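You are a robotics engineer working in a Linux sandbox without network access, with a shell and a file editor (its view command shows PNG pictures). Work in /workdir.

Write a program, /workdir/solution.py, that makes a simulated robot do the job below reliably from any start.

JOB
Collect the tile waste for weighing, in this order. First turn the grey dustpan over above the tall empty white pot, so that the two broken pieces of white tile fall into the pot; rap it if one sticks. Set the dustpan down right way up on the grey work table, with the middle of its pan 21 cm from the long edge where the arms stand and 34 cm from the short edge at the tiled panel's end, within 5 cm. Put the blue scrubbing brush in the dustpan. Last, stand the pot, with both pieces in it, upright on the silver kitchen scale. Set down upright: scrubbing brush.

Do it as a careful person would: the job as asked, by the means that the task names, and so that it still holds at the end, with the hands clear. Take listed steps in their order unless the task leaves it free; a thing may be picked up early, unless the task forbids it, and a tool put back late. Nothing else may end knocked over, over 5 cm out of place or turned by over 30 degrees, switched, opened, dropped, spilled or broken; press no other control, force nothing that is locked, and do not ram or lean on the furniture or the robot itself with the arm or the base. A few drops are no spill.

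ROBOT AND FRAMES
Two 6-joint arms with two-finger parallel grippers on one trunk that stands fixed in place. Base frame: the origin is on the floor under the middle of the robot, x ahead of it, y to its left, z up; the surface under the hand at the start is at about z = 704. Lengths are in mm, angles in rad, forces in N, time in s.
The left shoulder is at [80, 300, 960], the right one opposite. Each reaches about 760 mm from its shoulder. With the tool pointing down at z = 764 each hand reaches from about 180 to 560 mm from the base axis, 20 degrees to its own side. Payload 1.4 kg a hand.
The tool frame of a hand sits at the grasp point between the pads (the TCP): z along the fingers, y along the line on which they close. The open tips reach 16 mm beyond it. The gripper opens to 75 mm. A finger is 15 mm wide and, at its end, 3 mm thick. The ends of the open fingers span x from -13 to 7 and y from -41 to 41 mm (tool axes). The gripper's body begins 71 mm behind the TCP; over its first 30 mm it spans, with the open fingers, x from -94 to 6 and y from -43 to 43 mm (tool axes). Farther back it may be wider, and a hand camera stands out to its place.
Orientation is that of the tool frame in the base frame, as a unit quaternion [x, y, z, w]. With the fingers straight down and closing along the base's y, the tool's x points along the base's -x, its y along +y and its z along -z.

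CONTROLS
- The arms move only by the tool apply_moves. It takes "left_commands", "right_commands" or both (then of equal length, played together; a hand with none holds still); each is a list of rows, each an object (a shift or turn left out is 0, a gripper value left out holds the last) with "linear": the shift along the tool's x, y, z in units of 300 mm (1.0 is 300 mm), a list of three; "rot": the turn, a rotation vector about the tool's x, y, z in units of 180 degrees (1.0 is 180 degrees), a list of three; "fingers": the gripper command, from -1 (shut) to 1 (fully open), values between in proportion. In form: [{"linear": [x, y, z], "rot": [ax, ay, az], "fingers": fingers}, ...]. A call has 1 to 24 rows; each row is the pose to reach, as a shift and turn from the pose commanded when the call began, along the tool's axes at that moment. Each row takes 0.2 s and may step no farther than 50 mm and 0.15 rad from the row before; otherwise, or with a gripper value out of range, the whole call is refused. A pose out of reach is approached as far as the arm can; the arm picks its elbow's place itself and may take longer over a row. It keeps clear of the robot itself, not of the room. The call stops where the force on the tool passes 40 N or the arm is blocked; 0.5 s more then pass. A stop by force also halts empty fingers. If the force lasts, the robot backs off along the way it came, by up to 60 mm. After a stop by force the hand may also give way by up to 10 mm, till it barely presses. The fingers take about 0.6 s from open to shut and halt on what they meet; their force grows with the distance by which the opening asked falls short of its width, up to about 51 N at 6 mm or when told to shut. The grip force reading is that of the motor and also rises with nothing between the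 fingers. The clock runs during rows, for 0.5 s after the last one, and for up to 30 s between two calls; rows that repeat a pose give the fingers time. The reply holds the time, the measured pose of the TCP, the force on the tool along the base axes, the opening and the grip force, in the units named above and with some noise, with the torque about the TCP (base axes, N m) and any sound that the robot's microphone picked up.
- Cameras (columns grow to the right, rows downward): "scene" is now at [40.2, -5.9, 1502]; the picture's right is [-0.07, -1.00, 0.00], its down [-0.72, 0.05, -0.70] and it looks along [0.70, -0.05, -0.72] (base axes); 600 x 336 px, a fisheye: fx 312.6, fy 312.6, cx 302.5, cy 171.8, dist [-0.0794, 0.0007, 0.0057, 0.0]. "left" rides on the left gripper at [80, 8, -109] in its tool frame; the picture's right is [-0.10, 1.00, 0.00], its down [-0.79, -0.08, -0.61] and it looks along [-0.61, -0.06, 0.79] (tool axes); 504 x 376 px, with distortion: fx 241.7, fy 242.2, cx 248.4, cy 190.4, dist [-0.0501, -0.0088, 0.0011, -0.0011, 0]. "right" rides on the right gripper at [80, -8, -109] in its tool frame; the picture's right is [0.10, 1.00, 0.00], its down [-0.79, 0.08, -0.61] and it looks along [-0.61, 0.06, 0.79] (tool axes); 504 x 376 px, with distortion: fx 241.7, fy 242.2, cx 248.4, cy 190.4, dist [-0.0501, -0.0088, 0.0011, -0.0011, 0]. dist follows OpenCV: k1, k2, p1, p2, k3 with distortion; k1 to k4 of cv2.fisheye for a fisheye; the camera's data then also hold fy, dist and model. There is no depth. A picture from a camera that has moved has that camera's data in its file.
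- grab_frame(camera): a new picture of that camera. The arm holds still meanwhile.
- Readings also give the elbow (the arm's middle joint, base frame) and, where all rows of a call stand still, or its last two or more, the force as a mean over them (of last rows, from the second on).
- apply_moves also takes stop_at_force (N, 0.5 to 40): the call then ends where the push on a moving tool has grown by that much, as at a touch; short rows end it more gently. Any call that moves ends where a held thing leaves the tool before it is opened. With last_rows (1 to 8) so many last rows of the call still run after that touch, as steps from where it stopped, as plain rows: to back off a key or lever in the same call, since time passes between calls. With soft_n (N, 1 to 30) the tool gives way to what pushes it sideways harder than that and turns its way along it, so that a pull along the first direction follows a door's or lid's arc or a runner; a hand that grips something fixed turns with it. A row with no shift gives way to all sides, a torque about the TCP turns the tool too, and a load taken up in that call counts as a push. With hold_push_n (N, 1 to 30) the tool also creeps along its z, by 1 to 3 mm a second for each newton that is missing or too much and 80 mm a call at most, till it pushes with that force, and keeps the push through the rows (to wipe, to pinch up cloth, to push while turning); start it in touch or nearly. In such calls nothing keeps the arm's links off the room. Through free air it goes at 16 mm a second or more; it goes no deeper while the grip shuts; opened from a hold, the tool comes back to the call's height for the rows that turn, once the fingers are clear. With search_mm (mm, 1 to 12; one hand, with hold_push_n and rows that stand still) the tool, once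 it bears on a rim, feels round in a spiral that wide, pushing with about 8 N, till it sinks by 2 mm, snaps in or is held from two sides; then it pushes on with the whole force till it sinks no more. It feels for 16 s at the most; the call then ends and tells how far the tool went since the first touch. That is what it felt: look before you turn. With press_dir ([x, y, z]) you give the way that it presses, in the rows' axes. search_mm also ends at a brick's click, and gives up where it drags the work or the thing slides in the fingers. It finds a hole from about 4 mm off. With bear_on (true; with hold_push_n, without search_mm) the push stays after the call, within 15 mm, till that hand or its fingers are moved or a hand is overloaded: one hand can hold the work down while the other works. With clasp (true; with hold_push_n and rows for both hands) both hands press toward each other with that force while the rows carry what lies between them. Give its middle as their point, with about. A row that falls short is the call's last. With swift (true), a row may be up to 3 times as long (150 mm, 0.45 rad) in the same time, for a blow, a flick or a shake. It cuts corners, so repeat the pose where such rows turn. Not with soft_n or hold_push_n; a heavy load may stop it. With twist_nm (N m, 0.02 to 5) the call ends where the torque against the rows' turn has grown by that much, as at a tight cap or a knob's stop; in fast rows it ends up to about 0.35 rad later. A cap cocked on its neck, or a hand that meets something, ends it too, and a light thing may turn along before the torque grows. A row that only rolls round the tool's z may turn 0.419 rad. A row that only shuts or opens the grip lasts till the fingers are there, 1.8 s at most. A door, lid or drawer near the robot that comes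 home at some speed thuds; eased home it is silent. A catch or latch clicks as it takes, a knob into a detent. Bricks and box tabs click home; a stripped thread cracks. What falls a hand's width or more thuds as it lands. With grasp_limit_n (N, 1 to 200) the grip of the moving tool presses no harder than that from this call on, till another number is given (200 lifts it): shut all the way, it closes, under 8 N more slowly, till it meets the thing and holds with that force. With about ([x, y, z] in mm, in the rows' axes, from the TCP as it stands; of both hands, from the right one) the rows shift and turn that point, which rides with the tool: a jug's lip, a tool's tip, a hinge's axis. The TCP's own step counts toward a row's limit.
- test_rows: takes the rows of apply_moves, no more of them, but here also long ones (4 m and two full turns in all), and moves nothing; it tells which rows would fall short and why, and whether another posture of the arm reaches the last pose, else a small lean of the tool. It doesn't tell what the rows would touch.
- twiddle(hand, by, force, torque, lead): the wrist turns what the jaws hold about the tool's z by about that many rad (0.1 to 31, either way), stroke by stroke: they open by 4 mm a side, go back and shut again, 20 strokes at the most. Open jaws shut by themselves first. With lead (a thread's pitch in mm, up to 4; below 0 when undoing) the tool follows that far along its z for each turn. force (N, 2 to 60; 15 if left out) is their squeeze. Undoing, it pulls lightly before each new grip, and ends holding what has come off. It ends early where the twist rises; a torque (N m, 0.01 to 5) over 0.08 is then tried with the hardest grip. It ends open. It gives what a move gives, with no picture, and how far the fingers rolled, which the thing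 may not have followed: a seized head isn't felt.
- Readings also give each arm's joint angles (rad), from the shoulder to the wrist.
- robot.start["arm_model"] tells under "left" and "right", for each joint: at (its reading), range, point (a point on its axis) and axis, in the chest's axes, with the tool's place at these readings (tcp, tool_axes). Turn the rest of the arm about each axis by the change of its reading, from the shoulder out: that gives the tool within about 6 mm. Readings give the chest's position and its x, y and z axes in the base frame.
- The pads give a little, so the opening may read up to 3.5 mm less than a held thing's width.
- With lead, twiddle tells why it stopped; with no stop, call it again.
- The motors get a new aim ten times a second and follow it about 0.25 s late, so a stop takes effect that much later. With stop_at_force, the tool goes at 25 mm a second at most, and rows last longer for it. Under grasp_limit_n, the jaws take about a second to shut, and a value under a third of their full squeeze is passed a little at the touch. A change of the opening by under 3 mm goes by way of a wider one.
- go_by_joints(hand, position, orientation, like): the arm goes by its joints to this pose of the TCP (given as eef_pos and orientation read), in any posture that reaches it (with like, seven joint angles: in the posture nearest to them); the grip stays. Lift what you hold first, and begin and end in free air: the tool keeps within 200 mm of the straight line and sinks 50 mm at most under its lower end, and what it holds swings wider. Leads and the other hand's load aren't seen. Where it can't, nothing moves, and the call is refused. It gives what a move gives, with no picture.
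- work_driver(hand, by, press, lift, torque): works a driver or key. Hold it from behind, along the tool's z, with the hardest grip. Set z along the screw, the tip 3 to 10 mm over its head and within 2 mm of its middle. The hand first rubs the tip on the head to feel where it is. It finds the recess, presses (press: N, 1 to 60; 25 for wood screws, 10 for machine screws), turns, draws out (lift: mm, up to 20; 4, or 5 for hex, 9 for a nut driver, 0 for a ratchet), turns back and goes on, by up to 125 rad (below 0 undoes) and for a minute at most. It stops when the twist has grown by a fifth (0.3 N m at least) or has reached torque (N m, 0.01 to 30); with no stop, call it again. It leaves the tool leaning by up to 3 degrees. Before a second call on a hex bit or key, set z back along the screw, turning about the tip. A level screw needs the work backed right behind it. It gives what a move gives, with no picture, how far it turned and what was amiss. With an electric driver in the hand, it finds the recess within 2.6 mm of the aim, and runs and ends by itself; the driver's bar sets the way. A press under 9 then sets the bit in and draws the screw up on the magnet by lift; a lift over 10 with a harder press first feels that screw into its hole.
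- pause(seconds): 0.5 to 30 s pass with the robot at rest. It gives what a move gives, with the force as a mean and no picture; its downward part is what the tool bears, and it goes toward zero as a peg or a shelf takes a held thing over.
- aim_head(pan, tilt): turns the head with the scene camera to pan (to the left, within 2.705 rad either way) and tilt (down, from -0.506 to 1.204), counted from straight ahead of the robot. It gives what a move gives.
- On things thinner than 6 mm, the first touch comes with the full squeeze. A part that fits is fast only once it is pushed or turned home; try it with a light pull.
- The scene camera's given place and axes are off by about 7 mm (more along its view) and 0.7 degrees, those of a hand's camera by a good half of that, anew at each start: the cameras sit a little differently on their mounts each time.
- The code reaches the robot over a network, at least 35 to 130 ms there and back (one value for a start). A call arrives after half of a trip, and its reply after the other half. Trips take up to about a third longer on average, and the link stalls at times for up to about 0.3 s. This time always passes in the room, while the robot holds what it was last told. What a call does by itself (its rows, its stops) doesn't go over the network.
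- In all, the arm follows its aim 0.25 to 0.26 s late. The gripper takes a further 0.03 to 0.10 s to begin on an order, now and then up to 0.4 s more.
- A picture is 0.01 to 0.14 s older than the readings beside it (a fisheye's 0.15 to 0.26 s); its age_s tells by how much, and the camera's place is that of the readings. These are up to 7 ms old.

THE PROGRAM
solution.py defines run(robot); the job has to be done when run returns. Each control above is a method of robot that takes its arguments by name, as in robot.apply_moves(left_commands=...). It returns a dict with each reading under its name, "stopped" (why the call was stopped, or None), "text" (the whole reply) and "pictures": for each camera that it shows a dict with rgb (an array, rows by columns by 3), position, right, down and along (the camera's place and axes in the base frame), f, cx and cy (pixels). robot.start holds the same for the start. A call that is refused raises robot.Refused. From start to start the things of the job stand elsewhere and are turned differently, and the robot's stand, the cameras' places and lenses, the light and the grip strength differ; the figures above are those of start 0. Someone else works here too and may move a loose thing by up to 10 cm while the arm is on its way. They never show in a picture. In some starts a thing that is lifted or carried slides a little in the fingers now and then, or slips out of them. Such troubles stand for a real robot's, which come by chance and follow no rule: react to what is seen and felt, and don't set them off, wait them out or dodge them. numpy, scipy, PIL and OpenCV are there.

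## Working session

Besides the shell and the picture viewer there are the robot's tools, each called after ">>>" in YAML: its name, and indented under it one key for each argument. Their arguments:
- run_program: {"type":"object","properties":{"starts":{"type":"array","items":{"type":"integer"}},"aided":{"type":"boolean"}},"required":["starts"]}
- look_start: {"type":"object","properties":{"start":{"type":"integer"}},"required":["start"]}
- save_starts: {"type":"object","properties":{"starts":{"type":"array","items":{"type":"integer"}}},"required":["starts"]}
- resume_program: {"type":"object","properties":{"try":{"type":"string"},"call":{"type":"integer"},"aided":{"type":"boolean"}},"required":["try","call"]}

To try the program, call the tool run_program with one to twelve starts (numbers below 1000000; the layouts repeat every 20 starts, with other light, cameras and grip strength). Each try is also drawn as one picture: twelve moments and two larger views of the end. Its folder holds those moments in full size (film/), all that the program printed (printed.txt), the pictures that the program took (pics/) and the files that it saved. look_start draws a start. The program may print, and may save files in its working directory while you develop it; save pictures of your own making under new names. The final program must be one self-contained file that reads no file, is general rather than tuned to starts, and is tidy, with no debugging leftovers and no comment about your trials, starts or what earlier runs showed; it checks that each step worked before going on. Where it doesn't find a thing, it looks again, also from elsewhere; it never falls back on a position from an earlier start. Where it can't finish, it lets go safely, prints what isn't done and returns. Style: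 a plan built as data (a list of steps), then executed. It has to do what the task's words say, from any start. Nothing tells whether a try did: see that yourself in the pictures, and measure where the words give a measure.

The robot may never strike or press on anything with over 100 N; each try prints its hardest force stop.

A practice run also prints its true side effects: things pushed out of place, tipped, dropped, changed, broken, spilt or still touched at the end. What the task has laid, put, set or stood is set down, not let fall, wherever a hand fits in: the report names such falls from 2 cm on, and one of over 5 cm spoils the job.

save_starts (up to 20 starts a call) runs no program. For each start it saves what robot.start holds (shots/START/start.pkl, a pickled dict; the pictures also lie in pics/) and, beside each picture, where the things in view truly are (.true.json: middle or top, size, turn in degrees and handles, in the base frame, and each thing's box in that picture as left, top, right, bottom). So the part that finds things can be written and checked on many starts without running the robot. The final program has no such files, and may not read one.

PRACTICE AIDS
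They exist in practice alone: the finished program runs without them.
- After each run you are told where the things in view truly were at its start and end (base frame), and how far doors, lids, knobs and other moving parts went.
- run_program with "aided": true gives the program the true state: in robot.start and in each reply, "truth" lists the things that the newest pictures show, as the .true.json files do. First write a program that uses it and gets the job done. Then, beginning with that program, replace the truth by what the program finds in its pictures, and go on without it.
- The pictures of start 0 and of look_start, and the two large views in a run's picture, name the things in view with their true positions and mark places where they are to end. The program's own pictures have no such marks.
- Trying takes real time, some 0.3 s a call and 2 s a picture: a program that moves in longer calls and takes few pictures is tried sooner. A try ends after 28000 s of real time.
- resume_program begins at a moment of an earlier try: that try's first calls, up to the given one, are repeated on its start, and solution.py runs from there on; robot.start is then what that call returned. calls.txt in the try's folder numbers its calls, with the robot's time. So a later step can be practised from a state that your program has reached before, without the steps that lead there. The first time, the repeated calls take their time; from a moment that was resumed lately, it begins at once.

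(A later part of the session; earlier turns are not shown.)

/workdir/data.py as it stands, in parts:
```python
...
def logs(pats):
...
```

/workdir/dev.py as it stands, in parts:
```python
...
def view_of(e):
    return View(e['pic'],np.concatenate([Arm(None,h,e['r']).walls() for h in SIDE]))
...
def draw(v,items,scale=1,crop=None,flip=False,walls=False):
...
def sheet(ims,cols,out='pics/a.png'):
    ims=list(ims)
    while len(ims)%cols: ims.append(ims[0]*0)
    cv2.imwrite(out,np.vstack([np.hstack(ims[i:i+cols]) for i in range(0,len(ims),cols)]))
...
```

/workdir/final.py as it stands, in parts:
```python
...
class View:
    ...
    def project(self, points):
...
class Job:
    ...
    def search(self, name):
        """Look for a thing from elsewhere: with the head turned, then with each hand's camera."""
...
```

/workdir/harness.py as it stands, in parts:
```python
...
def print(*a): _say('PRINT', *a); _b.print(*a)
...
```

```bash
cd /workdir && python3 chk.py 032 | cut -c1-150; echo; grep -B6 -m1 "PRINT.*brush left" runs/032_start170/full.txt | cut -c1-220; awk '/brush left the/{f=1} f' runs/032_start170/full.txt | grep -m1 "PIC.*survey"| cut -c1-250; echo; grep -E "TRUE pan|pieces|tip_pan.*move" runs/032_start166/full.txt | cut -c1-190 | awk '/TRUE/{print; next} /pieces/{print}' | uniq | head -50
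```

```text
032_start160 in in pan[  7. -10.] br[-3.  6. 41.]t0 pot[12. -5. 65.] q 0.66 0.48 0.63 0.91 reach 0 | Done.
032_start161 in in pan[  4. -13.] br[16.  1. 41.]t0 pot[ 6. -6. 65.] q 0.71 0.47 0.69 0.63 reach 0 | Done.
032_start162 in in pan[ 4. -9.] br[ 4. -2. 41.]t0 pot[ 7. -7. 65.] q 0.67 0.51 0.67 0.9 reach 0 | Done.
032_start163 in in pan[ 12. -12.] br[10. -2. 41.]t0 pot[ 12. -12.  65.] q 0.7 0.48 0.61 0.72 reach 1 | Done.
032_start164 in in pan[  4. -15.] br[ 7.  1. 41.]t0 pot[13. -9. 65.] q 0.68 0.53 0.69 0.93 reach 0 | Done.
032_start165 in in pan[  3. -14.] br[ 4.  2. 41.]t0 pot[ 5. -5. 65.] q 0.68 0.48 0.28 0.76 reach 0 | Done.
032_start166 in [-32. 112. -68.] pan[  7. -12.] br[12. -2. 41.]t0 pot[13. -4. 65.] q 0.68 0.55 0.63 0.86 reach 0 | Not done: a piece of tile lies on t
032_start167 in in pan[  5. -18.] br[ 0.  7. 41.]t0 pot[11. -9. 65.] q 0.68 0.56 0.02 0.85 reach 1 | brush is not where it was. Done.
032_start168 in in pan[10. -9.] br[12. -5. 41.]t0 pot[ 3. -6. 65.] q 0.68 0.5 0.35 0.83 reach 0 | Done.
032_start169 in in pan[  5. -13.] br[-3.  6. 41.]t0 pot[ 8. -4. 65.] q 0.68 0.51 0.7 0.83 reach 0 | Done.
032_start170 in in pan[ 8. -9.] br[ 74. 238.  21.]t106 pot[ -5. 253.  47.] q 0.69 0.54 0.28 9 reach 0 | brush left the fingers. brush is not where it 
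032_start171 in in pan[ 5. -3.] br[-3.  6. 41.]t0 pot[ 8. -4. 65.] q 0.7 0.54 0.69 0.86 reach 0 | Done.

 159.4 l place_brush/pick/settle/move 1 [450.6 404.2 771.5] [19 3.3 1.7] w 65.7 F [-4 -1 0] lag [-2 -0 -3 -0 -0 -0] ease 0.58 0.60 
  PIC 23 left place_brush/pick ustpan [470 142 736] t0 | ng pot [443 -133 769] t0 | brush [445 402 746] t0 | tri [488 -131 739] t105 | quad [435 -123 712] t0
    fit brush q 0.62 sh 0.97 [439.6 402 702 ] [-160.9 -2.5 -2.1] moved [1.2 0.1 -0.5] 0.7
 161.1 l place_brush/pick/fingers 2 [450.9 404.8 771.5] [18.9 3.2 1.8] w 24.7 F [0 -0 2] lag [-2 -1 -3 -0 0 -0] ease 0.58 0.60 
 162.9 l place_brush/carry/move 6 [447.2 403.2 836.7] [19 4.7 1.8] w 25.3 F [1 0 -5] lag [2 1 11 0 -1 -0] ease 0.36 0.36 
 166.8 l place_brush/carry/move 20 [473.7 295.9 861.5] [83.7 -0.6 2.1] w 0.0 F [2 -0 0] lag [0 0 0 0 0 0] ease 0.43 0.43 stopped in row 16 (left hand): the held thing left the tool; the commanded pose is now the measured
PRINT Trouble: the brush left the fingers.
  PIC 24 scene review/survey ustpan [470 141 736] t0 | ng pot [443 -133 769] t0 | brush [582 379 730] t106 | tri [488 -131 739] t105 | quad [435 -123 712] t0

    pieces [[65.0, -34.0, 9.0], [-13.0, -33.0, 9.0]]
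      TRUE pan [-0.4 1.5 -3.7] corner [203 151 -94] tri in pan [70 -43 9] pot [140 230 -90] quad in pan [-17 -35 7] pot [53 237 -90]
      TRUE pan [-0.2 0.8 -0.6] corner [203 156 40] tri in pan [69 -43 10] pot [140 236 49] quad in pan [-18 -35 8] pot [53 243 48]
      TRUE pan [-26.7 0.4 3 ] corner [-16 -75 32] tri in pan [70 -43 10] pot [-79 3 45] quad in pan [-17 -35 7] pot [-166 12 43]
      TRUE pan [-25 2.1 0.2] corner [-18 -79 34] tri in pan [70 -43 9] pot [-81 -0 45] quad in pan [-18 -36 7] pot [-169 7 46]
      TRUE pan [-26 1.2 0.1] corner [-14 -87 46] tri in pan [70 -41 9] pot [-76 -6 56] quad in pan [-17 -35 7] pot [-164 0 56]
      TRUE pan [-25.2 11.2 -0.7] corner [-10 -84 49] tri in pan [69 -44 9] pot [-71 -6 68] quad in pan [-18 -36 7] pot [-157 2 83]
      TRUE pan [-25.3 11.8 -2 ] corner [-11 -86 43] tri in pan [69 -43 9] pot [-72 -6 61] quad in pan [-18 -34 6] pot [-158 2 76]
      TRUE pan [-26.1 11.9 1.4] corner [-15 -88 31] tri in pan [70 -43 11] pot [-74 -8 55] quad in pan [-17 -36 9] pot [-160 -1 71]
      TRUE pan [-25.5 28.8 -1.2] corner [-5 -88 32] tri in pan [215 -34 -128] pot [4 -2 -122] quad in pan [65 -38 8] pot [-63 -3 69]
      TRUE pan [-30.1 14 -1.3] corner [-17 -91 29] tri in pan [190 -30 -138] pot [5 -2 -122] quad in pan [64 -38 7] pot [-83 -6 49]
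      TRUE pan [-35.8 9.7 27.5] corner [40 -3 56] tri in pan [128 -204 -160] pot [5 -1 -122] quad in pan [62 -88 8] pot [-27 24 89]
      TRUE pan [-48 12.7 51.9] corner [38 9 30] tri in pan [134 -250 -88] pot [5 -0 -122] quad in pan [63 -88 8] pot [-24 24 76]
      TRUE pan [-47.3 11.9 52.1] corner [44 4 22] quad in pan [61 -88 8] pot [-20 20 67]
      TRUE pan [-46.7 9.8 52.4] corner [48 5 45] quad in pan [62 -89 9] pot [-18 19 88]
    pieces [[66.0, -89.0, 9.0]]
      TRUE pan [-52.3 12.6 71.5] corner [43 38 22] quad in pan [62 -90 9] pot [-19 41 70]
      TRUE pan [-52.7 12.4 71.6] corner [42 37 26] quad in pan [61 -89 8] pot [-21 41 74]
      TRUE pan [-49.6 12.8 87.9] corner [54 47 51] quad in pan [61 -89 8] pot [-8 41 99]
      TRUE pan [-49.3 16.4 87.9] corner [44 46 20]
      TRUE pan [-44 17 96.3] corner [58 45 31]
      TRUE pan [-39.7 20.7 103.9] corner [58 45 35]
      TRUE pan [-36.2 25.9 112.3] corner [58 47 31]
      TRUE pan [-37 35.4 118.6] corner [54 36 31]
      TRUE pan [-29.2 8 11.5] corner [-18 -33 41]
      TRUE pan [-26.1 4.8 1.3] corner [-37 -45 43]
    pieces []
```

```bash
cd /workdir && awk '/TRUE pan \[-52.3/{f=1} f' runs/032_start166/full.txt | head -30 | cut -c1-230; cat > x23.py <<'E'
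from dev import *
ims=[]
for e in logs(['032_start166']):
    if e['cam']=='scene' and 'quad' in e['known'] and ('empty_pan' in e['tag'] or 'tip_pan' in e['tag'] or 'review' in e['tag']):
        v=view_of(e); u=v.project(np.array([498,-72,834.])).round(); ims.append(draw(v,[],3.3,list(np.r_[u-(75,65),u+(75,65)]))[:429,:495]); print(e['id'],e['tag'],e['truth'].get('quad',{}).get('centre'))
sheet(ims[5:11],3)
E
python3 x23.py
```

```text
      TRUE pan [-52.3 12.6 71.5] corner [43 38 22] quad in pan [62 -90 9] pot [-19 41 70]
  PIC 9 scene empty_pan/tip_pan/aim/sight_load ustpan [478 35 1016] t72 | ng pot [499 -70 769] t0 | brush [509 456 746] t0 | quad [520 -30 904] t72
    fit pot q 0.66 sh 0.61 [501.5 -69.9 708.7] [-1.3 0.1 0.1] moved [-0.9 -0.1 0.2] 0.2
  63.4 l empty_pan/tip_pan/settle/move 1 [524.2 26.4 1141.4] [-91.8 -4.9 70.2] w 2.7 F [2 -3 -3] lag [-9 -1 32 -3 -4 0] ease 0.75 0.75 
      TRUE pan [-52.7 12.4 71.6] corner [42 37 26] quad in pan [61 -89 8] pot [-21 41 74]
  65.5 l empty_pan/tip_pan/carry/move 7 [480.1 -21.8 1168 ] [-91.6 6 81.3] w 2.7 F [-0 0 1] lag [-7 -4 11 -1 -2 0] ease 0.59 0.57 
      TRUE pan [-49.6 12.8 87.9] corner [54 47 51] quad in pan [61 -89 8] pot [-8 41 99]
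  PIC 10 scene empty_pan/tip_pan/aim/sight_load ustpan [460 8 1043] t88 | ng pot [499 -70 769] t0 | brush [509 456 746] t0
  66.7 l empty_pan/tip_pan/settle/move 2 [483.3 -26.3 1144.1] [-91.2 7.8 79.1] w 2.7 F [-0 2 -2] lag [-7 -3 16 -2 -2 0] ease 0.60 0.57 
      TRUE pan [-49.3 16.4 87.9] corner [44 46 20]
  68.6 l empty_pan/tip_pan/carry/move 6 [463.7 -64.3 1149 ] [-87.6 14.6 84 ] w 2.7 F [2 -3 -1] lag [-9 -2 13 -1 -2 0] ease 0.43 0.40 
      TRUE pan [-44 17 96.3] corner [58 45 31]
  71.1 l empty_pan/tip_pan/carry/move 9 [455.8 -98.4 1148 ] [-84.8 21.2 85.8] w 2.7 F [-3 8 -4] lag [-10 -4 9 0 -1 0] ease 0.30 0.25 heard: thud
      TRUE pan [-39.7 20.7 103.9] corner [58 45 35]
  73.6 l empty_pan/tip_pan/carry/move 9 [452.4 -134.4 1135.8] [-84 30.1 87.2] w 2.7 F [-3 8 -3] lag [-10 -4 9 0 -1 0] ease 0.09 0.05 
      TRUE pan [-36.2 25.9 112.3] corner [58 47 31]
  75.7 l empty_pan/tip_pan/carry/move 7 [456.9 -180 1130.6] [-90.1 40.4 83.1] w 2.7 F [-3 7 -3] lag [-10 -4 7 1 -2 -1] ease 0.02 -0.07 
      TRUE pan [-37 35.4 118.6] corner [54 36 31]
  81.2 l empty_pan/carry/move 24 [458.2 176.6 986.9] [-39.2 -37.8 15.1] w 2.7 F [8 -3 -0] lag [1 -11 14 -3 -3 -0] ease 1.01 1.06 
      TRUE pan [-29.2 8 11.5] corner [-18 -33 41]
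  82.2 l empty_pan/carry/move 2 [419.7 185.7 938.5] [-27.6 -41.8 2.8] w 2.7 F [6 -2 -2] lag [2 -11 14 -3 -3 -0] ease 0.89 0.88 
      TRUE pan [-26.1 4.8 1.3] corner [-37 -45 43]
  PIC 11 scene review/sight_load ustpan [351 87 925] t5 | ng pot [501 -71 769] t0 | brush [509 456 746] t0 | quad [480 -163 718] t163
    fit dustpan q 0.73 sh 0.90 [385.4 73 891.8] [-25.6 4.4 1.7] moved [-11.5 -6.7 -1 ] 1.8
    pieces []
  84.5 l place_pan/carry/move 5 [515.3 307.5 929.7] [3.9 -45.2 -4.2] w 2.7 F [-9 -0 -3] lag [10 -10 15 -2 -3 -0] ease 1.11 1.12 
  PIC 12 scene place_pan/sight_load ustpan [500 187 921] t6 | ng pot [501 -71 769] t0 | brush [509 456 746] t0 | quad [480 -163 718] t163
    fit dustpan q 0.79 sh 0.94 [534.3 187.2 887.6] [1.4 6.3 -3.4] moved [-5.1 -4.4 -3.8] 5.7
  87.3 l place_pan/carry/move 8 [535.5 309.2 784.9] [0.9 -51.6 0.4] w 2.7 F [-0 1 2] lag [9 -10 11 -1 -3 -1] ease 0.88 0.88 
  PIC 13 scene place_pan/sight_load ustpan [522 191 767] t1 | ng pot [501 -71 769] t0 | brush [509 456 746] t0 | quad [480 -163 718] t163
032_start166:0 review/survey [562.0, 162.0, 711.0]
032_start166:4 empty_pan/aim/sight_load [552.0, 171.0, 882.0]
032_start166:5 empty_pan/tip_pan/aim/sight_load [355.0, 13.0, 877.0]
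032_start166:6 empty_pan/tip_pan/aim/sight_load [357.0, -3.0, 917.0]
032_start166:7 empty_pan/tip_pan/aim/sight_load [501.0, -36.0, 910.0]
032_start166:8 empty_pan/sight_load [501.0, -44.0, 922.0]
032_start166:9 empty_pan/tip_pan/aim/sight_load [520.0, -30.0, 904.0]
032_start166:10 empty_pan/tip_pan/aim/sight_load None
032_start166:11 review/sight_load [480.0, -163.0, 718.0]
032_start166:14 review/survey [480.0, -163.0, 718.0]
032_start166:19 review/survey [480.0, -163.0, 718.0]
032_start166:25 review/survey [479.0, -165.0, 719.0]
```

```bash
cd /workdir && python3 -c "import mujoco" 2>&1 | tail -1; python3 -c "import pybullet" 2>&1 | tail -1; cat > pourstat.py <<'E'
import glob,re,sys,numpy as np
rows=[]
for r in sorted(sum([glob.glob('runs/'+p+'*') for p in sys.argv[1:]],[])):
    try: L=open(r+'/full.txt').read().split('\n')
    except: continue
    S=[]; q=None
    for i,l in enumerate(L):
        m=re.search(r'TRUE pan \[(.*?)\] corner \[(.*?)\]',l)
        if not m: continue
        e,c=[np.array(g.split(),float) for g in m.groups()]
        k=re.search(r'quad in pan \[(.*?)\] pot \[(.*?)\]',l)
        k=[np.array(g.split(),float) for g in k.groups()] if k else None
        if k and abs(k[0][2])<20 and e[2]>45: q=k[0]
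        S.append((e,c,'thud' in L[i-1],q,k))
    T=[j for j,s in enumerate(S) if s[2] and s[0][2]>60]
    if not T: print(r[5:],'no thud'); continue
    j=T[0]; a,b=S[j-1],S[j]; q=b[3]
    print(r[5:],'roll %.0f-%.0f pitch %.0f'%(a[0][2],b[0][2],b[0][1]),'corner',((a[1]+b[1])/2).round(),'quad',q,'qx %.0f'%((a[1][0]+b[1][0])/2-(133-q[0])*.95+33*.32))
E
python3 pourstat.py 025 026 027 028 030 031 032
```

```text
ModuleNotFoundError: No module named 'pybullet'
025_start104 roll 94-101 pitch 22 corner [36. 35. 24.] quad [ 62. -89.   7.] qx -21
025_start106 roll 98-105 pitch 24 corner [60. 56. 26.] quad [ 62. -90.   8.] qx 3
025_start107 roll 96-103 pitch 21 corner [41. 46. 24.] quad [ 63. -89.  10.] qx -15
025_start90 roll 95-102 pitch 15 corner [72. 46. 34.] quad [ 63. -89.   9.] qx 16
026_start109 roll 95-102 pitch 24 corner [24. 42. 22.] quad [ 63. -89.   8.] qx -31
026_start110 roll 95-101 pitch 24 corner [39. 36. 20.] quad [ 63. -89.   9.] qx -17
026_start111 roll 97-105 pitch 22 corner [48. 48. 27.] quad [ 62. -89.   8.] qx -9
026_start112 roll 97-104 pitch 26 corner [50. 48. 35.] quad [ 62. -90.   9.] qx -7
026_start116 roll 97-103 pitch 23 corner [48. 44. 26.] quad [ 61. -90.   8.] qx -10
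026_start117 roll 98-105 pitch 20 corner [58. 53. 36.] quad [ 63. -90.   8.] qx 2
026_start118 roll 99-106 pitch 27 corner [42. 31. 18.] quad [ 64. -89.   8.] qx -13
026_start119 roll 92-100 pitch 22 corner [42. 38. 20.] quad [ 62. -90.   9.] qx -15
026_start120 roll 97-105 pitch 18 corner [72. 48. 26.] quad [ 63. -89.   8.] qx 16
026_start121 roll 94-102 pitch 21 corner [31. 34. 23.] quad [ 63. -89.   8.] qx -25
026_start122 roll 95-102 pitch 24 corner [31. 33. 27.] quad [ 64. -89.   8.] qx -24
026_start123 roll 96-103 pitch 21 corner [68. 61. 17.] quad [ 62. -90.   9.] qx 12
027_start119 roll 92-100 pitch 21 corner [42. 36. 22.] quad [ 63. -89.   8.] qx -14
027_start121 roll 95-102 pitch 16 corner [60. 39. 40.] quad [ 62. -90.   8.] qx 4
027_start123 roll 96-103 pitch 22 corner [64. 58. 17.] quad [ 62. -90.   8.] qx 7
027_start124 no thud
028_start123 no thud
028_start125 roll 94-101 pitch 21 corner [40. 30. 30.] quad [ 63. -89.   8.] qx -16
028_start126 roll 95-103 pitch 21 corner [48. 46.  8.] quad [ 64. -88.   8.] qx -7
028_start127 roll 96-103 pitch 24 corner [53. 45. 26.] quad [ 63. -88.   8.] qx -3
028_start128 roll 96-103 pitch 21 corner [45. 42. 18.] quad [ 63. -88.   7.] qx -11
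028_start129 roll 96-103 pitch 18 corner [53. 46. 37.] quad [ 63. -90.   8.] qx -3
028_start130 roll 95-102 pitch 19 corner [40. 38. 20.] quad [ 63. -88.   9.] qx -16
028_start131 roll 95-103 pitch 21 corner [44. 44. 16.] quad [ 63. -89.   8.] qx -12
028_start133 roll 96-105 pitch 27 corner [32. 16. 16.] quad [ 63. -90.   7.] qx -24
028_start134 roll 93-102 pitch 21 corner [52. 38. 29.] quad [ 62. -89.   8.] qx -5
028_start135 roll 97-104 pitch 21 corner [48. 44. 32.] quad [ 62. -89.   8.] qx -9
028_start140 no thud
030_start141 roll 94-102 pitch 21 corner [40. 36. 23.] quad [ 62. -89.   9.] qx -16
030_start142 roll 95-103 pitch 23 corner [30. 35. 30.] quad [ 63. -89.   8.] qx -26
030_start148 roll 96-104 pitch 16 corner [64. 49. 30.] quad [ 63. -89.   9.] qx 8
031_start143 roll 96-103 pitch 21 corner [60. 44. 20.] quad [ 63. -89.   7.] qx 4
031_start144 roll 94-101 pitch 23 corner [32. 32. 24.] quad [ 62. -90.   9.] qx -24
031_start145 roll 94-102 pitch 25 corner [30. 32. 15.] quad [ 63. -90.   8.] qx -26
031_start146 roll 96-104 pitch 22 corner [47. 46. 19.] quad [ 63. -89.   9.] qx -9
031_start147 roll 97-104 pitch 21 corner [51. 44. 32.] quad [ 63. -90.   9.] qx -5
031_start149 roll 94-102 pitch 24 corner [30. 32. 16.] quad [ 63. -90.   7.] qx -26
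031_start150 roll 94-101 pitch 20 corner [42. 38. 24.] quad [ 62. -90.   7.] qx -15
031_start152 no thud
032_start160 roll 99-106 pitch 17 corner [66. 50. 40.] quad [ 62. -90.   8.] qx 9
032_start161 roll 95-102 pitch 18 corner [53. 46. 30.] quad [ 63. -88.   8.] qx -3
032_start162 roll 94-102 pitch 21 corner [44. 40. 26.] quad [ 64. -88.   9.] qx -11
032_start163 roll 95-103 pitch 21 corner [66. 46. 10.] quad [ 62. -89.   9.] qx 9
032_start164 no thud
032_start165 roll 95-102 pitch 19 corner [42. 31. 40.] quad [ 63. -89.   8.] qx -14
032_start166 roll 96-104 pitch 21 corner [58. 45. 33.] quad [ 61. -89.   8.] qx 0
032_start167 roll 97-104 pitch 19 corner [64. 48. 24.] quad [ 62. -90.   9.] qx 7
032_start168 no thud
032_start169 roll 95-103 pitch 24 corner [31. 40. 15.] quad [ 63. -89.   9.] qx -25
032_start170 roll 94-102 pitch 19 corner [48. 32. 22.] quad [ 69. -87.  12.] qx -2
032_start171 roll 98-106 pitch 26 corner [46. 48. 26.] quad [ 63. -89.   8.] qx -10
```

```bash
cd /workdir && python3 -c "import mujoco; print(mujoco.__version__)"; cat > x24.py <<'E'
from dev import *
ims=[]
for e in logs(['032_start166','032_start165','032_start171']):
    if e['cam']=='left' and 'lift_pan' in e['tag']:
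        ims.append(draw(view_of(e),[],1.2,flip=True))
sheet(ims[:6],3)
E
python3 x24.py
```

```text
3.10.0
```

```bash
cd /workdir && ls && cat mk.sh && wc -l p1_geometry.py p2_models.py p3_vision.py p4_arms.py p5_job.py final.py
```

```text
all_truth.txt
ba1.py
cam.py
chk.py
data.py
dev.py
e.py
e2.py
e3.py
e4.py
e5.py
e6.py
e7.py
e8.py
ed.py
exp1.py
exp2.py
final.py
harness.py
ik2.py
kin.py
lib0.py
mk.sh
mont.py
old
p1_geometry.py
p2_models.py
p3_vision.py
p4_arms.py
p5_job.py
pics
pourstat.py
runs
s10.py
s2.py
s3.py
s4.py
s5.py
s6.py
s7.py
s8.py
s9.py
shots
solution.py
start0
t1.py
t2.py
t3.py
t4.py
t5.py
tru.py
x1.py
x10.py
x11.py
x12.py
x13.py
x14.py
x15.py
x16.py
x17.py
x18.py
x19.py
x2.py
x20.py
x21.py
x22.py
x23.py
x24.py
x3.py
x4.py
x5.py
x6.py
x7.py
x8.py
x9.py
#!/bin/bash
cd /workdir
cat p1_geometry.py p2_models.py p3_vision.py p4_arms.py p5_job.py > final.py
if [ "$1" = final ]; then cp final.py solution.py; else cat final.py harness.py > solution.py; fi
python3 -c "import solution" && wc -l final.py
  119 p1_geometry.py
   85 p2_models.py
  198 p3_vision.py
  153 p4_arms.py
  468 p5_job.py
 1023 final.py
 2046 total
```

```bash
cd /workdir && cat p1_geometry.py p2_models.py p3_vision.py
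```

```text
import copy
import re
from collections import Counter
from contextlib import suppress
from dataclasses import dataclass
from itertools import product
from typing import Callable

import cv2
import numpy as np
from scipy.spatial import ConvexHull
from scipy.spatial.transform import Rotation

# ---------------------------------------------------------------- frames (mm, degrees)

TABLE_Z = 704.0
SIDE = {"left": 1, "right": -1}
inv, norm = np.linalg.inv, np.linalg.norm


def frame(position=(0, 0, 0), rotation=np.eye(3)):
    pose = np.eye(4)
    pose[:3, :3], pose[:3, 3] = rotation, position
    return pose


def shift(x=0.0, y=0.0, z=0.0):
    return frame((x, y, z))


def turn(yaw=0.0, pitch=0.0, roll=0.0):
    return frame(rotation=Rotation.from_euler("ZYX", [yaw, pitch, roll], degrees=True).as_matrix())


def on_table(x, y, yaw=0.0):
    return shift(x, y, TABLE_Z) @ turn(yaw)


def place(pose, points):
    return np.asarray(points, float) @ pose[:3, :3].T + pose[:3, 3]


def twisted(pose, twist):
    """The pose shifted and turned (rad) about its own origin, along the base axes."""
    return frame(pose[:3, 3] + twist[:3], Rotation.from_rotvec(twist[3:]).as_matrix() @ pose[:3, :3])


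def twist_between(start, end):
    return np.r_[end[:3, 3] - start[:3, 3], Rotation.from_matrix(end[:3, :3] @ start[:3, :3].T).as_rotvec()]


def yaw_of(pose):
    return np.degrees(np.arctan2(pose[1, 0], pose[0, 0]))


def tilt_of(pose):
    return np.degrees(np.arccos(np.clip(pose[2, 2], -1, 1)))


def apart(a, b):
    """Distance and angle between two poses."""
    angle = Rotation.from_matrix(a[:3, :3].T @ b[:3, :3]).magnitude()
    return norm(a[:3, 3] - b[:3, 3]), np.degrees(angle)


def route(poses, mm, degrees):
    """The way through the poses, in steps of at most so many mm and degrees."""
    path = poses[:1]
    for start, end in zip(poses, poses[1:]):
        count = max(1, int(np.ceil(np.max(np.divide(apart(start, end), (mm, degrees))))))
        step = twist_between(start, end) / count
        path += [twisted(start, step * (k + 1)) for k in range(count)]
    return path


def unit(vectors):
    return vectors / (norm(vectors, axis=-1, keepdims=True) + 1e-9)


def box(xs, ys, zs):
    return np.array([(x, y, z) for x in xs for y in ys for z in zs], float)


def ring(radius, z, count=36):
    a = np.linspace(0, 2 * np.pi, count + 1)
    return np.c_[radius * np.cos(a), radius * np.sin(a), np.full(count + 1, z)]


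def shell(points):
    """The triangles of the convex hull."""
    return points[ConvexHull(points).simplices]


def fan(polygon):
    return np.array([(polygon[0], a, b) for a, b in zip(polygon[1:], polygon[2:])], float)


def along(polyline, step):
    """Evenly spaced points on a polyline, and its direction at each."""
    polyline = np.asarray(polyline, float)
    legs = np.diff(polyline, axis=0)
    ends = np.cumsum(norm(legs, axis=1))
    count = max(1, round(ends[-1] / step))
    at = (np.arange(count) + 0.5) * ends[-1] / count
    leg = np.searchsorted(ends, at)
    tangents = unit(legs[leg])
    return polyline[leg + 1] - tangents * (ends[leg] - at)[:, None], tangents


def hidden(eye, points, triangles, slack=4.0):
    """Which points lie behind one of the triangles, seen from the eye."""
    if not len(triangles):
        return np.zeros(len(points), bool)
    a, b, c = np.moveaxis(triangles - eye, 1, 0)
    rays = points - eye
    weights = np.stack([rays @ np.cross(b, c).T, rays @ np.cross(c, a).T, rays @ np.cross(a, b).T])
    weights /= np.einsum("ij,ij->i", a, np.cross(b, c)) + 1e-9
    beyond = weights.sum(0) > 1 + slack / norm(rays, axis=1)[:, None]
    return ((weights >= 0).all(0) & beyond).any(1)


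# ---------------------------------------------------------------- shapes of the things

class Shape:
    """A thing in its own frame: its creases, the convex parts that give its outline, its walls.

    A crease is a polyline with a sign: +1 if it is brighter to its left, -1 if darker, 0 if unknown.
    """

    def __init__(self, creases=(), parts=(), walls=(), blue=False):
        self.creases, self.parts, self.blue = creases, parts, blue
        self.walls = np.concatenate(walls) if len(walls) else np.zeros((0, 3, 3))

    def edges(self, eye, step):
        """Points on the edges seen from the eye, their directions and their signs."""
        found = []
        for line, sign in self.creases:
            points, tangents = along(line, step)
            found.append(np.c_[points, tangents, np.full(len(points), sign)][~hidden(eye, points, self.walls)])
        if self.parts:
            ahead = unit(self.parts[0].mean(0) - eye)
            across = unit(np.cross(ahead, np.eye(3)[np.abs(ahead).argmin()]))
            axes = np.c_[across, np.cross(across, ahead)]

            def flat(points):
                return (points - eye) @ axes / np.maximum((points - eye) @ ahead, 5)[:, None]

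            hulls = [ConvexHull(flat(part)) for part in self.parts]
            for part, hull in zip(self.parts, hulls):
                points, tangents = along(part[np.r_[hull.vertices, hull.vertices[0]]], step)
                free = np.ones(len(points), bool)
                for other in hulls:
                    if other is not hull:
                        free &= (flat(points) @ other.equations[:, :2].T + other.equations[:, 2]).max(1) > 0
                found.append(np.c_[points, tangents, np.full(len(points), int(self.blue))][free])
        found = np.concatenate(found)
        return found[:, :3], found[:, 3:6], found[:, 6]


def dustpan_shape():
    """Origin under the middle of the pan, x toward the lip."""
    back, lip, half, high = -80, 133, 122, 46
    sides = [[(back, y, 0), (back, y, high), (-25, y, high - 1), (lip, y, 1)] for y in (half, -half)]
    rear = box([back], [half, -half], [0, high])[[0, 1, 3, 2]]
    floor = box([back, lip], [half, -half], [1])[[0, 1, 3, 2]]
    handle = np.r_[box([back], [-10, 10], [37, 50]), box([-205], [-10, 10], [46, 60])]
    lines = [side + side[:1] for side in sides] + [rear[[1, 2]], rear[[0, 3]], floor[[2, 3]]]
    lines += [[(95, half - 3, 5), (95, 3 - half, 5)]]
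    return Shape([(line, 0) for line in lines], [handle], [fan(w) for w in sides + [rear, floor]] + [shell(handle)])


def pot_shape():
    """Origin under its middle; the rim shows as a bright ring."""
    top, bottom = ring(POT_RADIUS, POT_HEIGHT), ring(54, 2)
    walls = [fan([top[i], top[i + 1], bottom[i + 1], bottom[i]]) for i in range(36)]
    return Shape([(top, 1), (ring(POT_RADIUS - 3.5, POT_HEIGHT), -1)], [np.r_[top, bottom]], walls)


def brush_shape():
    """Its blue parts; origin under its middle, x toward the pointed end."""
    plan = [(-81.5, 14), (-78, 21), (-70, 24), (20, 30), (40, 31), (60, 22), (75, 7.5), (81.5, 1)]
    back = np.array([(x, y * s, z) for x, y in plan for s in (1, -1) for z in (26, 34.5)], float)

    def section(x, z, lean):
        a = np.linspace(0, 2 * np.pi, 12, endpoint=False)
        return place(shift(x, 0, z) @ turn(0, lean), np.c_[0 * a, 11.8 * np.cos(a), 8.6 * np.sin(a)])

    loop = [section(*s) for s in [(-68, 34, 90), (-65.5, 60, 90), (-61, 70, 135), (-51, 74.5, 0),
                                  (31, 74.5, 0), (41, 70, 45), (45.5, 60, 90), (48, 34, 90)]]
    parts = [back] + [np.concatenate(loop[i:j]) for i, j in ((0, 3), (2, 6), (5, 8))]
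    return Shape(parts=parts, walls=[shell(part) for part in parts + [back * (1.1, 1.25, 4) - (0, 0, 104)]], blue=True)


def scale_shape():
    """Origin under its middle, x away from the display."""
    corner = ring(14, SCALE_HEIGHT, 12)
    quarters = [corner[3 * i:3 * i + 4] + (96 * x, 71 * y, 0) for i, (x, y) in enumerate([(1, 1), (-1, 1), (-1, -1), (1, -1)])]
    body = box([-114, 114], [-89, 89], [0, SCALE_HEIGHT])
    return Shape([(np.concatenate(quarters + [quarters[0][:1]]), 1)], walls=[shell(body)])


POT_RADIUS, POT_HEIGHT, SCALE_HEIGHT = 67.0, 130.0, 18.0
SHAPES = {"dustpan": dustpan_shape(), "pot": pot_shape(), "brush": brush_shape(), "scale": scale_shape(),
          "table": Shape([([(330, 0, 0), (0, 0, 0), (0, -900, 0)], 1)])}


# ---------------------------------------------------------------- seeing

CELL = 2.0


class View:
    """One picture with its camera, and the triangles of whatever is known to stand in its way."""

    def __init__(self, picture, blockers=()):
        axes = Rotation.from_matrix(np.c_[picture["right"], picture["down"], picture["along"]])
        self.eye, self.axes = np.array(picture["position"], float), axes.as_matrix()
        self.focal = np.array([picture["f"], picture.get("fy", picture["f"])])
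        self.centre = np.array([picture["cx"], picture["cy"]])
        self.dist, self.fisheye = np.array(picture["dist"], float), picture["model"] == "fisheye"
        self.blockers = np.reshape(blockers, (-1, 3, 3))
        self.rgb = np.asarray(picture["rgb"], np.float32)
        red, green, blue = np.moveaxis(100 * np.log(cv2.GaussianBlur(self.rgb, (0, 0), 0.7) + 12), 2, 0)
        self.tones = np.dstack([(red + green + blue) / 3, red - green, blue - green])
        self.blueness = np.clip(np.minimum(blue - green, blue - red - 10), 0, 60)[..., None]

    def project(self, points):
        x, y, z = np.moveaxis((points - self.eye) @ self.axes, -1, 0)
        k = self.dist
        if self.fisheye:
            r = np.hypot(x, y) + 1e-9
            angle = np.arctan2(r, z)
            gain = angle * np.polyval(np.r_[k[::-1], 1], angle ** 2) / r
            u, v = x * gain, y * gain
        else:
            x, y = x / np.maximum(z, 1e-3), y / np.maximum(z, 1e-3)
            r2 = np.minimum(x * x + y * y, 3.0)
            gain = np.polyval([k[4], k[1], k[0], 1], r2)
            u = x * gain + 2 * k[2] * x * y + k[3] * (r2 + 2 * x * x)
            v = y * gain + 2 * k[3] * x * y + k[2] * (r2 + 2 * y * y)
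        return np.stack([u, v], -1) * self.focal + self.centre

    def shows(self, points):
        pixels = self.project(points)
        inside = ((pixels > 2) & (pixels < np.array(self.rgb.shape[1::-1]) - 3)).all(-1)
        return inside & ~hidden(self.eye, points, self.blockers, 0)

    def share(self, shape, pose):
        """How much of the shape's edges would be in sight there; 0 if too little to go by."""
        seen = self.shows(place(pose, shape.edges(place(inv(pose), self.eye), 12)[0]))
        return seen.mean() * (seen.sum() >= 16)

    def behind(self, shape, pose):
        """The same picture, with one more thing in the way."""
        view = copy.copy(self)
        view.blockers = np.concatenate([self.blockers, place(pose, shape.walls)])
        return view

    def sample(self, image, pixels):
        pixels = pixels.astype(np.float32)
        out = cv2.remap(image, pixels[..., 0], pixels[..., 1], cv2.INTER_LINEAR, borderMode=cv2.BORDER_REPLICATE)
        return out.reshape(pixels.shape[:2] + (-1,))

    def slopes(self, shape):
        image = self.blueness if shape.blue else self.tones
        return [cv2.Sobel(image, cv2.CV_32F, *order, scale=1 / 8) for order in ((1, 0), (0, 1))]


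def edge_strength(slope_u, slope_v, normal, sign):
    """How much like an edge with this normal and sign the picture is, in percent a pixel."""
    across = slope_u * normal[..., :1] + slope_v * normal[..., 1:]
    lengthwise = slope_u * normal[..., 1:] - slope_v * normal[..., :1]
    strength = np.where(sign == 0, norm(across, axis=-1), sign * across[..., 0])
    return np.maximum(strength - 0.7 * norm(lengthwise, axis=-1), 0)


def merit(strength, shape):
    return strength ** 2 / (strength ** 2 + (4.0 if shape.blue else 1.5) ** 2)


def left_of(directions):
    """Normals to the left of directions in a picture, whose rows run downward."""
    return unit(directions[..., ::-1] * (1, -1))


def candidates(view, shape, xs, ys, yaws, count=4):
    """The likeliest poses of a thing that stands on the table, by trying all places and turns."""
    cell, pad, bins = 4, 60 if shape is not SHAPES["table"] else 240, 24
    rows, cols = (np.arange(lo - pad * cell, hi + pad * cell, cell) for lo, hi in (xs, ys))
    size = len(rows) - 2 * pad, len(cols) - 2 * pad
    grid = np.stack(np.meshgrid(rows, cols, [TABLE_Z], indexing="ij"), -1)[:, :, 0]
    slopes, levels, maps = view.slopes(shape), {}, {}

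    def response(level, heading, sign):
        if level not in levels:
            pixels = view.project(grid + (0, 0, level))
            levels[level] = [view.sample(s, pixels) for s in slopes] + list(np.gradient(pixels, axis=(0, 1)))
        if (level, heading, sign) not in maps:
            slope_u, slope_v, by_x, by_y = levels[level]
            angle = 2 * np.pi * heading / bins
            normal = left_of(by_x * np.cos(angle) + by_y * np.sin(angle))
            score = merit(edge_strength(slope_u, slope_v, normal, sign), shape).astype(np.float32)
            maps[level, heading, sign] = cv2.blur(cv2.dilate(score, np.ones((3, 3))), (3, 3))
        return maps[level, heading, sign]

    best, best_yaw = np.zeros(size), np.zeros(size)
    for yaw in yaws:
        pose = on_table(np.mean(xs), np.mean(ys), yaw)
        points, tangents, signs = shape.edges(place(inv(pose), view.eye), 14)
        level = np.abs(tangents[:, 2]) < 0.5
        points, tangents = place(turn(yaw), points[level]), place(turn(yaw), tangents[level])
        total = np.zeros(size, np.float32)
        for (x, y, z), tangent, sign in zip(points, tangents, signs[level]):
            heading = round(np.arctan2(tangent[1], tangent[0]) / (2 * np.pi) * bins) % (bins if sign else bins // 2)
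            i, j = pad + round(x / cell), pad + round(y / cell)
            total += response(15 * round(z / 15), heading, sign)[i:i + size[0], j:j + size[1]]
        total /= len(points)
        best_yaw[total > best] = yaw
        best = np.maximum(best, total)
    peaks = np.argwhere(best == cv2.dilate(best, np.ones((7, 7))))
    peaks = peaks[np.argsort(-best[tuple(peaks.T)])[:count]]
    return [on_table(rows[i + pad], cols[j + pad], best_yaw[i, j]) for i, j in peaks]


def doubt(pose, mm=(0, 0, 0), degrees=(0, 0, 0), pivot=None):
    """The covariance of a pose that may be off by so much, turning about the pivot."""
    lever = np.zeros(3) if pivot is None else pose[:3, 3] - pivot
    moves = np.diag(np.r_[np.broadcast_to(mm, 3), np.radians(np.broadcast_to(degrees, 3))])
    moves[3:, :3] = np.cross(moves[3:, 3:], lever)
    return moves.T @ moves


def fit(view, shape, guess, covariance):
    """The pose near the guess at which the shape's edges lie best on the picture's, and how well (0 to 1)."""
    rng = np.random.default_rng(0)
    root = np.linalg.cholesky(covariance + doubt(guess, 0.1, 0.02))
    slopes, state, quality = view.slopes(shape), np.zeros(6), 0.0
    for spread in (1.0, 0.35, 0.12):
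        pose = twisted(guess, root @ state)
        step = np.clip(norm(view.eye - pose[:3, 3]) / 60, 4, 7)
        local, tangents, signs = shape.edges(place(inv(pose), view.eye), step)
        seen = view.shows(place(pose, local))
        if seen.sum() < 20:
            return pose, 0.0
        local, tangents, signs = local[seen], tangents[seen], signs[seen]
        pixels = view.project(place(pose, local))
        normals = left_of(view.project(place(pose, local + tangents)) - pixels)
        nudged = [view.project(place(twisted(guess, root @ (state + 0.01 * e)), local)) for e in np.eye(6)]
        jacobian = np.array([((p - pixels) * normals).sum(1) / 0.01 for p in nudged])

        reach = np.clip(3 * spread * norm(jacobian, axis=0).max(), 5, 70)
        offsets = np.arange(-reach, reach, 0.5)
        strip = pixels[:, None] + offsets[:, None] * normals[:, None]
        runs = [np.mean([view.sample(s, strip + k * left_of(normals)[:, None]) for k in (-1.5, 0, 1.5)], 0) for s in slopes]
        strength = edge_strength(*runs, normals[:, None], signs[:, None]).astype(np.float32)
        ridges = merit(strength, shape) * (strength >= cv2.dilate(strength, np.ones((1, 5))))
        tops = np.argsort(-ridges, axis=1)[:, :10]
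        heights, gaps = np.take_along_axis(ridges, tops, 1)[..., None], (offsets - offsets[tops][..., None]) ** 2

        crowd = spread * rng.standard_normal((1500, 6)) * 1.2
        for _ in range(9):
            blur = np.maximum(0.3 * (crowd @ jacobian).std(0), 1.0)[:, None, None]
            profiles = (heights * np.exp(-gaps / (2 * blur ** 2))).max(1)
            index = np.clip(np.rint((crowd @ jacobian + reach) * 2), 0, len(offsets) - 1).astype(int)
            match = profiles[np.arange(len(local)), index].mean(1)
            order = np.argsort(-(match - 0.006 * ((state + crowd) ** 2).sum(1)))[:75]
            elite, quality = crowd[order], match[order[0]]
            a, b, c = elite[rng.integers(len(elite), size=(3, 900))]
            crowd = np.r_[elite, a + 0.6 * (b - c)]
        state = state + elite[:10].mean(0)
    return twisted(guess, root @ state), quality


def floor_tones(view, floor, xs, ys):
    """Points a tile's thickness over a flat floor, in its frame, and how light and how warm each looks (NaN if hidden)."""
    grid = np.stack(np.meshgrid(np.arange(*xs, CELL), np.arange(*ys, CELL), [9], indexing="ij"), -1)[:, :, 0]
    points = place(floor, grid)
    clear = cv2.erode(np.array([view.shows(row) for row in points], np.uint8), np.ones((5, 5))) > 0
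    if not clear.any():
        raise Mishap("the view is blocked")
    light, red, blue = np.where(clear, np.moveaxis(view.sample(view.tones, view.project(points)), 2, 0), np.nan)
    return grid, light - np.nanpercentile(light, 70), red - blue - np.nanmedian(red - blue)


def patches(grid, marked, least):
    """The marked patches of at least so many square mm."""
    count, labels = cv2.connectedComponents(cv2.morphologyEx(np.uint8(marked), cv2.MORPH_OPEN, np.ones((7, 7))))
    return [patch for patch in (grid[labels == k] for k in range(1, count)) if len(patch) * CELL ** 2 > least]


def pieces_in(view, pan):
    """The middles of the pieces in the pan, in its frame, the foremost first; they are white on top, brown beneath."""
    grid, light, warmth = floor_tones(view.behind(SHAPES["dustpan"], pan), pan, (-72, 128), (-116, 117))
    found = patches(grid, (light > 13) | (warmth > 25), 700)
    return [patch.mean(0) for patch in sorted(found, key=lambda patch: -patch[:, 0].max())]


def new_pieces_on(table, before, after):
    """The white or brown patches that have turned up on the table between two views."""
    (grid, old, _), (_, light, warmth) = (floor_tones(view, table, (10, 480), (-900, -10)) for view in (before, after))
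    white, brown = light - np.fmax(old, 0) > 12, (light - np.fmin(old, 0) < -20) & (warmth > 12)
    return patches(grid, white | brown, 1500)
```

```bash
cd /workdir && cat p4_arms.py
```

```text
# ---------------------------------------------------------------- the arms

DOWN = turn(0, 180)
JOINT_LOW = np.array([-2.58, -1.536, 0.24, -1.536, -1.536, -2.059])
JOINT_HIGH = np.array([2.58, 2.059, 3.054, 1.536, 1.536, 2.059])


class Mishap(Exception):
    """Something went wrong that a new look and a new try may mend."""


def from_shoulder(hand, position):
    return position[:3] - (60, 300 * SIDE[hand], 960)


def bearing(hand, pose):
    x, y, _ = from_shoulder(hand, pose[:3, 3])
    return np.degrees(np.arctan2(y, x))


def ease(hand, pose):
    """How far the joints stay from their limits (rad), or the arm from its full length (dm); below 0 if out of reach."""
    upper, fore, wrist = 264.0, 252.2, 74.0
    x, y, z = from_shoulder(hand, place(pose, (-43.5, 0, -166.6)))
    swing = np.arctan2(y, x)
    tool_x, _, tool_z = (turn(-np.degrees(swing)) @ pose)[:3, :3].T
    dip = np.arctan2(tool_z[0], tool_z[2]) % (2 * np.pi)
    out, up = np.hypot(x, y) - 20 - wrist * np.sin(dip), z - wrist * np.cos(dip)
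    stretch = (out ** 2 + up ** 2 - upper ** 2 - fore ** 2) / (2 * upper * fore)
    slack = (upper + fore - np.hypot(out, up)) / 100
    if abs(stretch) > 1:
        return min(slack, 0)
    bend = np.arccos(stretch)
    lift = np.arctan2(out, up) - np.arctan2(fore * np.sin(bend), upper + fore * stretch)
    unrolled = np.array([np.cos(dip), 0, -np.sin(dip)])
    roll = np.arctan2(np.cross(unrolled, tool_x) @ tool_z, unrolled @ tool_x)
    joints = np.array([swing, lift, bend + 0.24, dip - lift - bend - 0.24, np.arcsin(tool_z[1]), roll])
    return min(slack, *(joints - JOINT_LOW), *(JOINT_HIGH - joints))


class Arm:
    """One arm. Its joints are soft, so every move is counted from where the tool is read to be.

    While it holds a load, `grasp` is the tool's pose in the load's frame, and `bias` the twist
    from where the scene camera has the tool to where the readings have it.
    """

    def __init__(self, robot, hand, readings):
        self.robot, self.hand, self.readings = robot, hand, readings
        self.load, self.grasp, self.bias = None, np.eye(4), np.zeros(6)

    @property
    def tool(self):
        rotation = Rotation.from_quat(self.readings[self.hand + "_orientation"]).as_matrix()
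        return frame(self.readings[self.hand + "_eef_pos"], rotation)

    @property
    def opening(self):
        return self.readings[self.hand + "_gripper_width"]

    @property
    def load_pose(self):
        return twisted(self.tool, -self.bias) @ inv(self.grasp)

    def walls(self):
        """Triangles around the arm and its hand, a little oversize."""
        inner = self.opening / 2 - 4
        fingers = [np.r_[box([-15, 10], [s * inner, s * (inner + 11)], [20]),
                         box([-94, 12], [s * inner, s * (inner + 33)], [-71])] for s in (1, -1)]
        hand = [place(self.tool, part) for part in fingers + [box([-96, 12], [-52, 52], [-68, -200])]]
        shoulder, elbow = np.array([80, 300 * SIDE[self.hand], 960]), np.array(self.readings[self.hand + "_elbow"])
        wrist, block = place(self.tool, (-43.5, 0, -200)), box(*[(-48, 48)] * 3)
        limbs = [np.r_[a + block, b + block] for a, b in ((shoulder, elbow), (elbow, wrist))]
        return np.concatenate([shell(part) for part in hand + limbs])

    def send(self, rows, **options):
        """Play the rows; returns how many of them are done with."""
        try:
            reply = self.robot.apply_moves(**{self.hand + "_commands": rows}, **options)
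        except self.robot.Refused as refusal:
            raise Mishap(f"a move was refused ({refusal})")
        self.readings.update(reply)
        if self.load and self.opening < THINGS[self.load].widths[0]:
            name, self.load = self.load, None
            raise Mishap(f"the {name} left the fingers")
        if reply["stopped"]:
            if "left the tool" not in reply["stopped"]:
                raise Mishap(f"the {self.hand} arm was stopped: {reply['stopped']}")
            return 1
        short = re.search(r"as far as the arm can: rows? (\d+)", reply["text"])
        return int(short.group(1)) if short else len(rows)

    def move(self, *poses, mm=30.0, degrees=6.0, retries=3, **options):
        """Go through the poses, by at most so many mm and degrees a row."""
        path = route([self.tool, *poses], mm, degrees)
        while len(path) > 1:
            twists = [twist_between(np.eye(4), inv(path[0]) @ pose) for pose in path[1:25]]
            done = self.send([{"linear": list(t[:3] / 300), "rot": list(t[3:] / np.pi)} for t in twists], **options)
            path = path[done:]
            if done < len(twists):
                ahead = [pose for pose in path[1:] if ease(self.hand, pose) > 0.1]
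                if ahead and not retries:
                    raise Mishap(f"the {self.hand} arm cannot follow its way")
                return ahead and self.move(*ahead, mm=mm, degrees=degrees, retries=retries - 1, **options)

    def settle(self, pose, mm=2.5, degrees=1.2, tries=3):
        """Take out what the tool still trails the pose."""
        for _ in range(tries):
            if np.all(np.less(apart(self.tool, pose), (mm, degrees))):
                return
            self.move(pose, mm=15, degrees=3.5)

    def fingers(self, opening):
        self.send([{"fingers": opening / 37.5 - 1}] * 2)

    def rap(self):
        """A few sharp strokes, to jolt loose what sticks to the load."""
        stroke = self.tool[:3, :3].T @ (-0.08, 0, 0.04)
        self.send([{"linear": list(stroke * k)} for k in (1, 0, 0) * 3], swift=True)

    def tool_for(self, load_pose):
        return twisted(load_pose @ self.grasp, self.bias)

    def carry(self, *load_poses, **pace):
        self.move(*map(self.tool_for, load_poses), **pace)

    def set_down(self, load_pose):
        """Lower the load until the tool sinks no more, let go and draw the fingers out."""
        self.carry(shift(z=-5) @ load_pose, mm=10, degrees=3)
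        for _ in range(6):
            before = self.tool
            self.move(shift(z=-9) @ before, mm=9)
            if before[2, 3] - self.tool[2, 3] < 3:
                break
        thing, self.load = THINGS[self.load], None
        self.fingers(thing.opening)
        self.move(shift(z=thing.clearance) @ self.tool, mm=20)

    def gateway(self):
        return shift(340, 430 * SIDE[self.hand], 950) @ turn(25 * SIDE[self.hand], -30) @ DOWN

    def look_out(self):
        """Hold the hand's camera high over its half of the table."""
        self.move(self.gateway(), shift(320, 210 * SIDE[self.hand], 1040) @ turn(0, -12) @ DOWN, mm=45, degrees=8)

    def park(self):
        """Rise and swing aside, out of the scene camera's view of the table."""
        aside = shift(230, 580 * SIDE[self.hand], 980) @ turn(60 * SIDE[self.hand], -30) @ DOWN
        if apart(self.tool, aside)[0] > 60:
            rise = shift(z=np.clip(900 - self.tool[2, 3], 0, None)) @ self.tool
            self.move(rise, self.gateway(), aside, mm=45, degrees=8)
```

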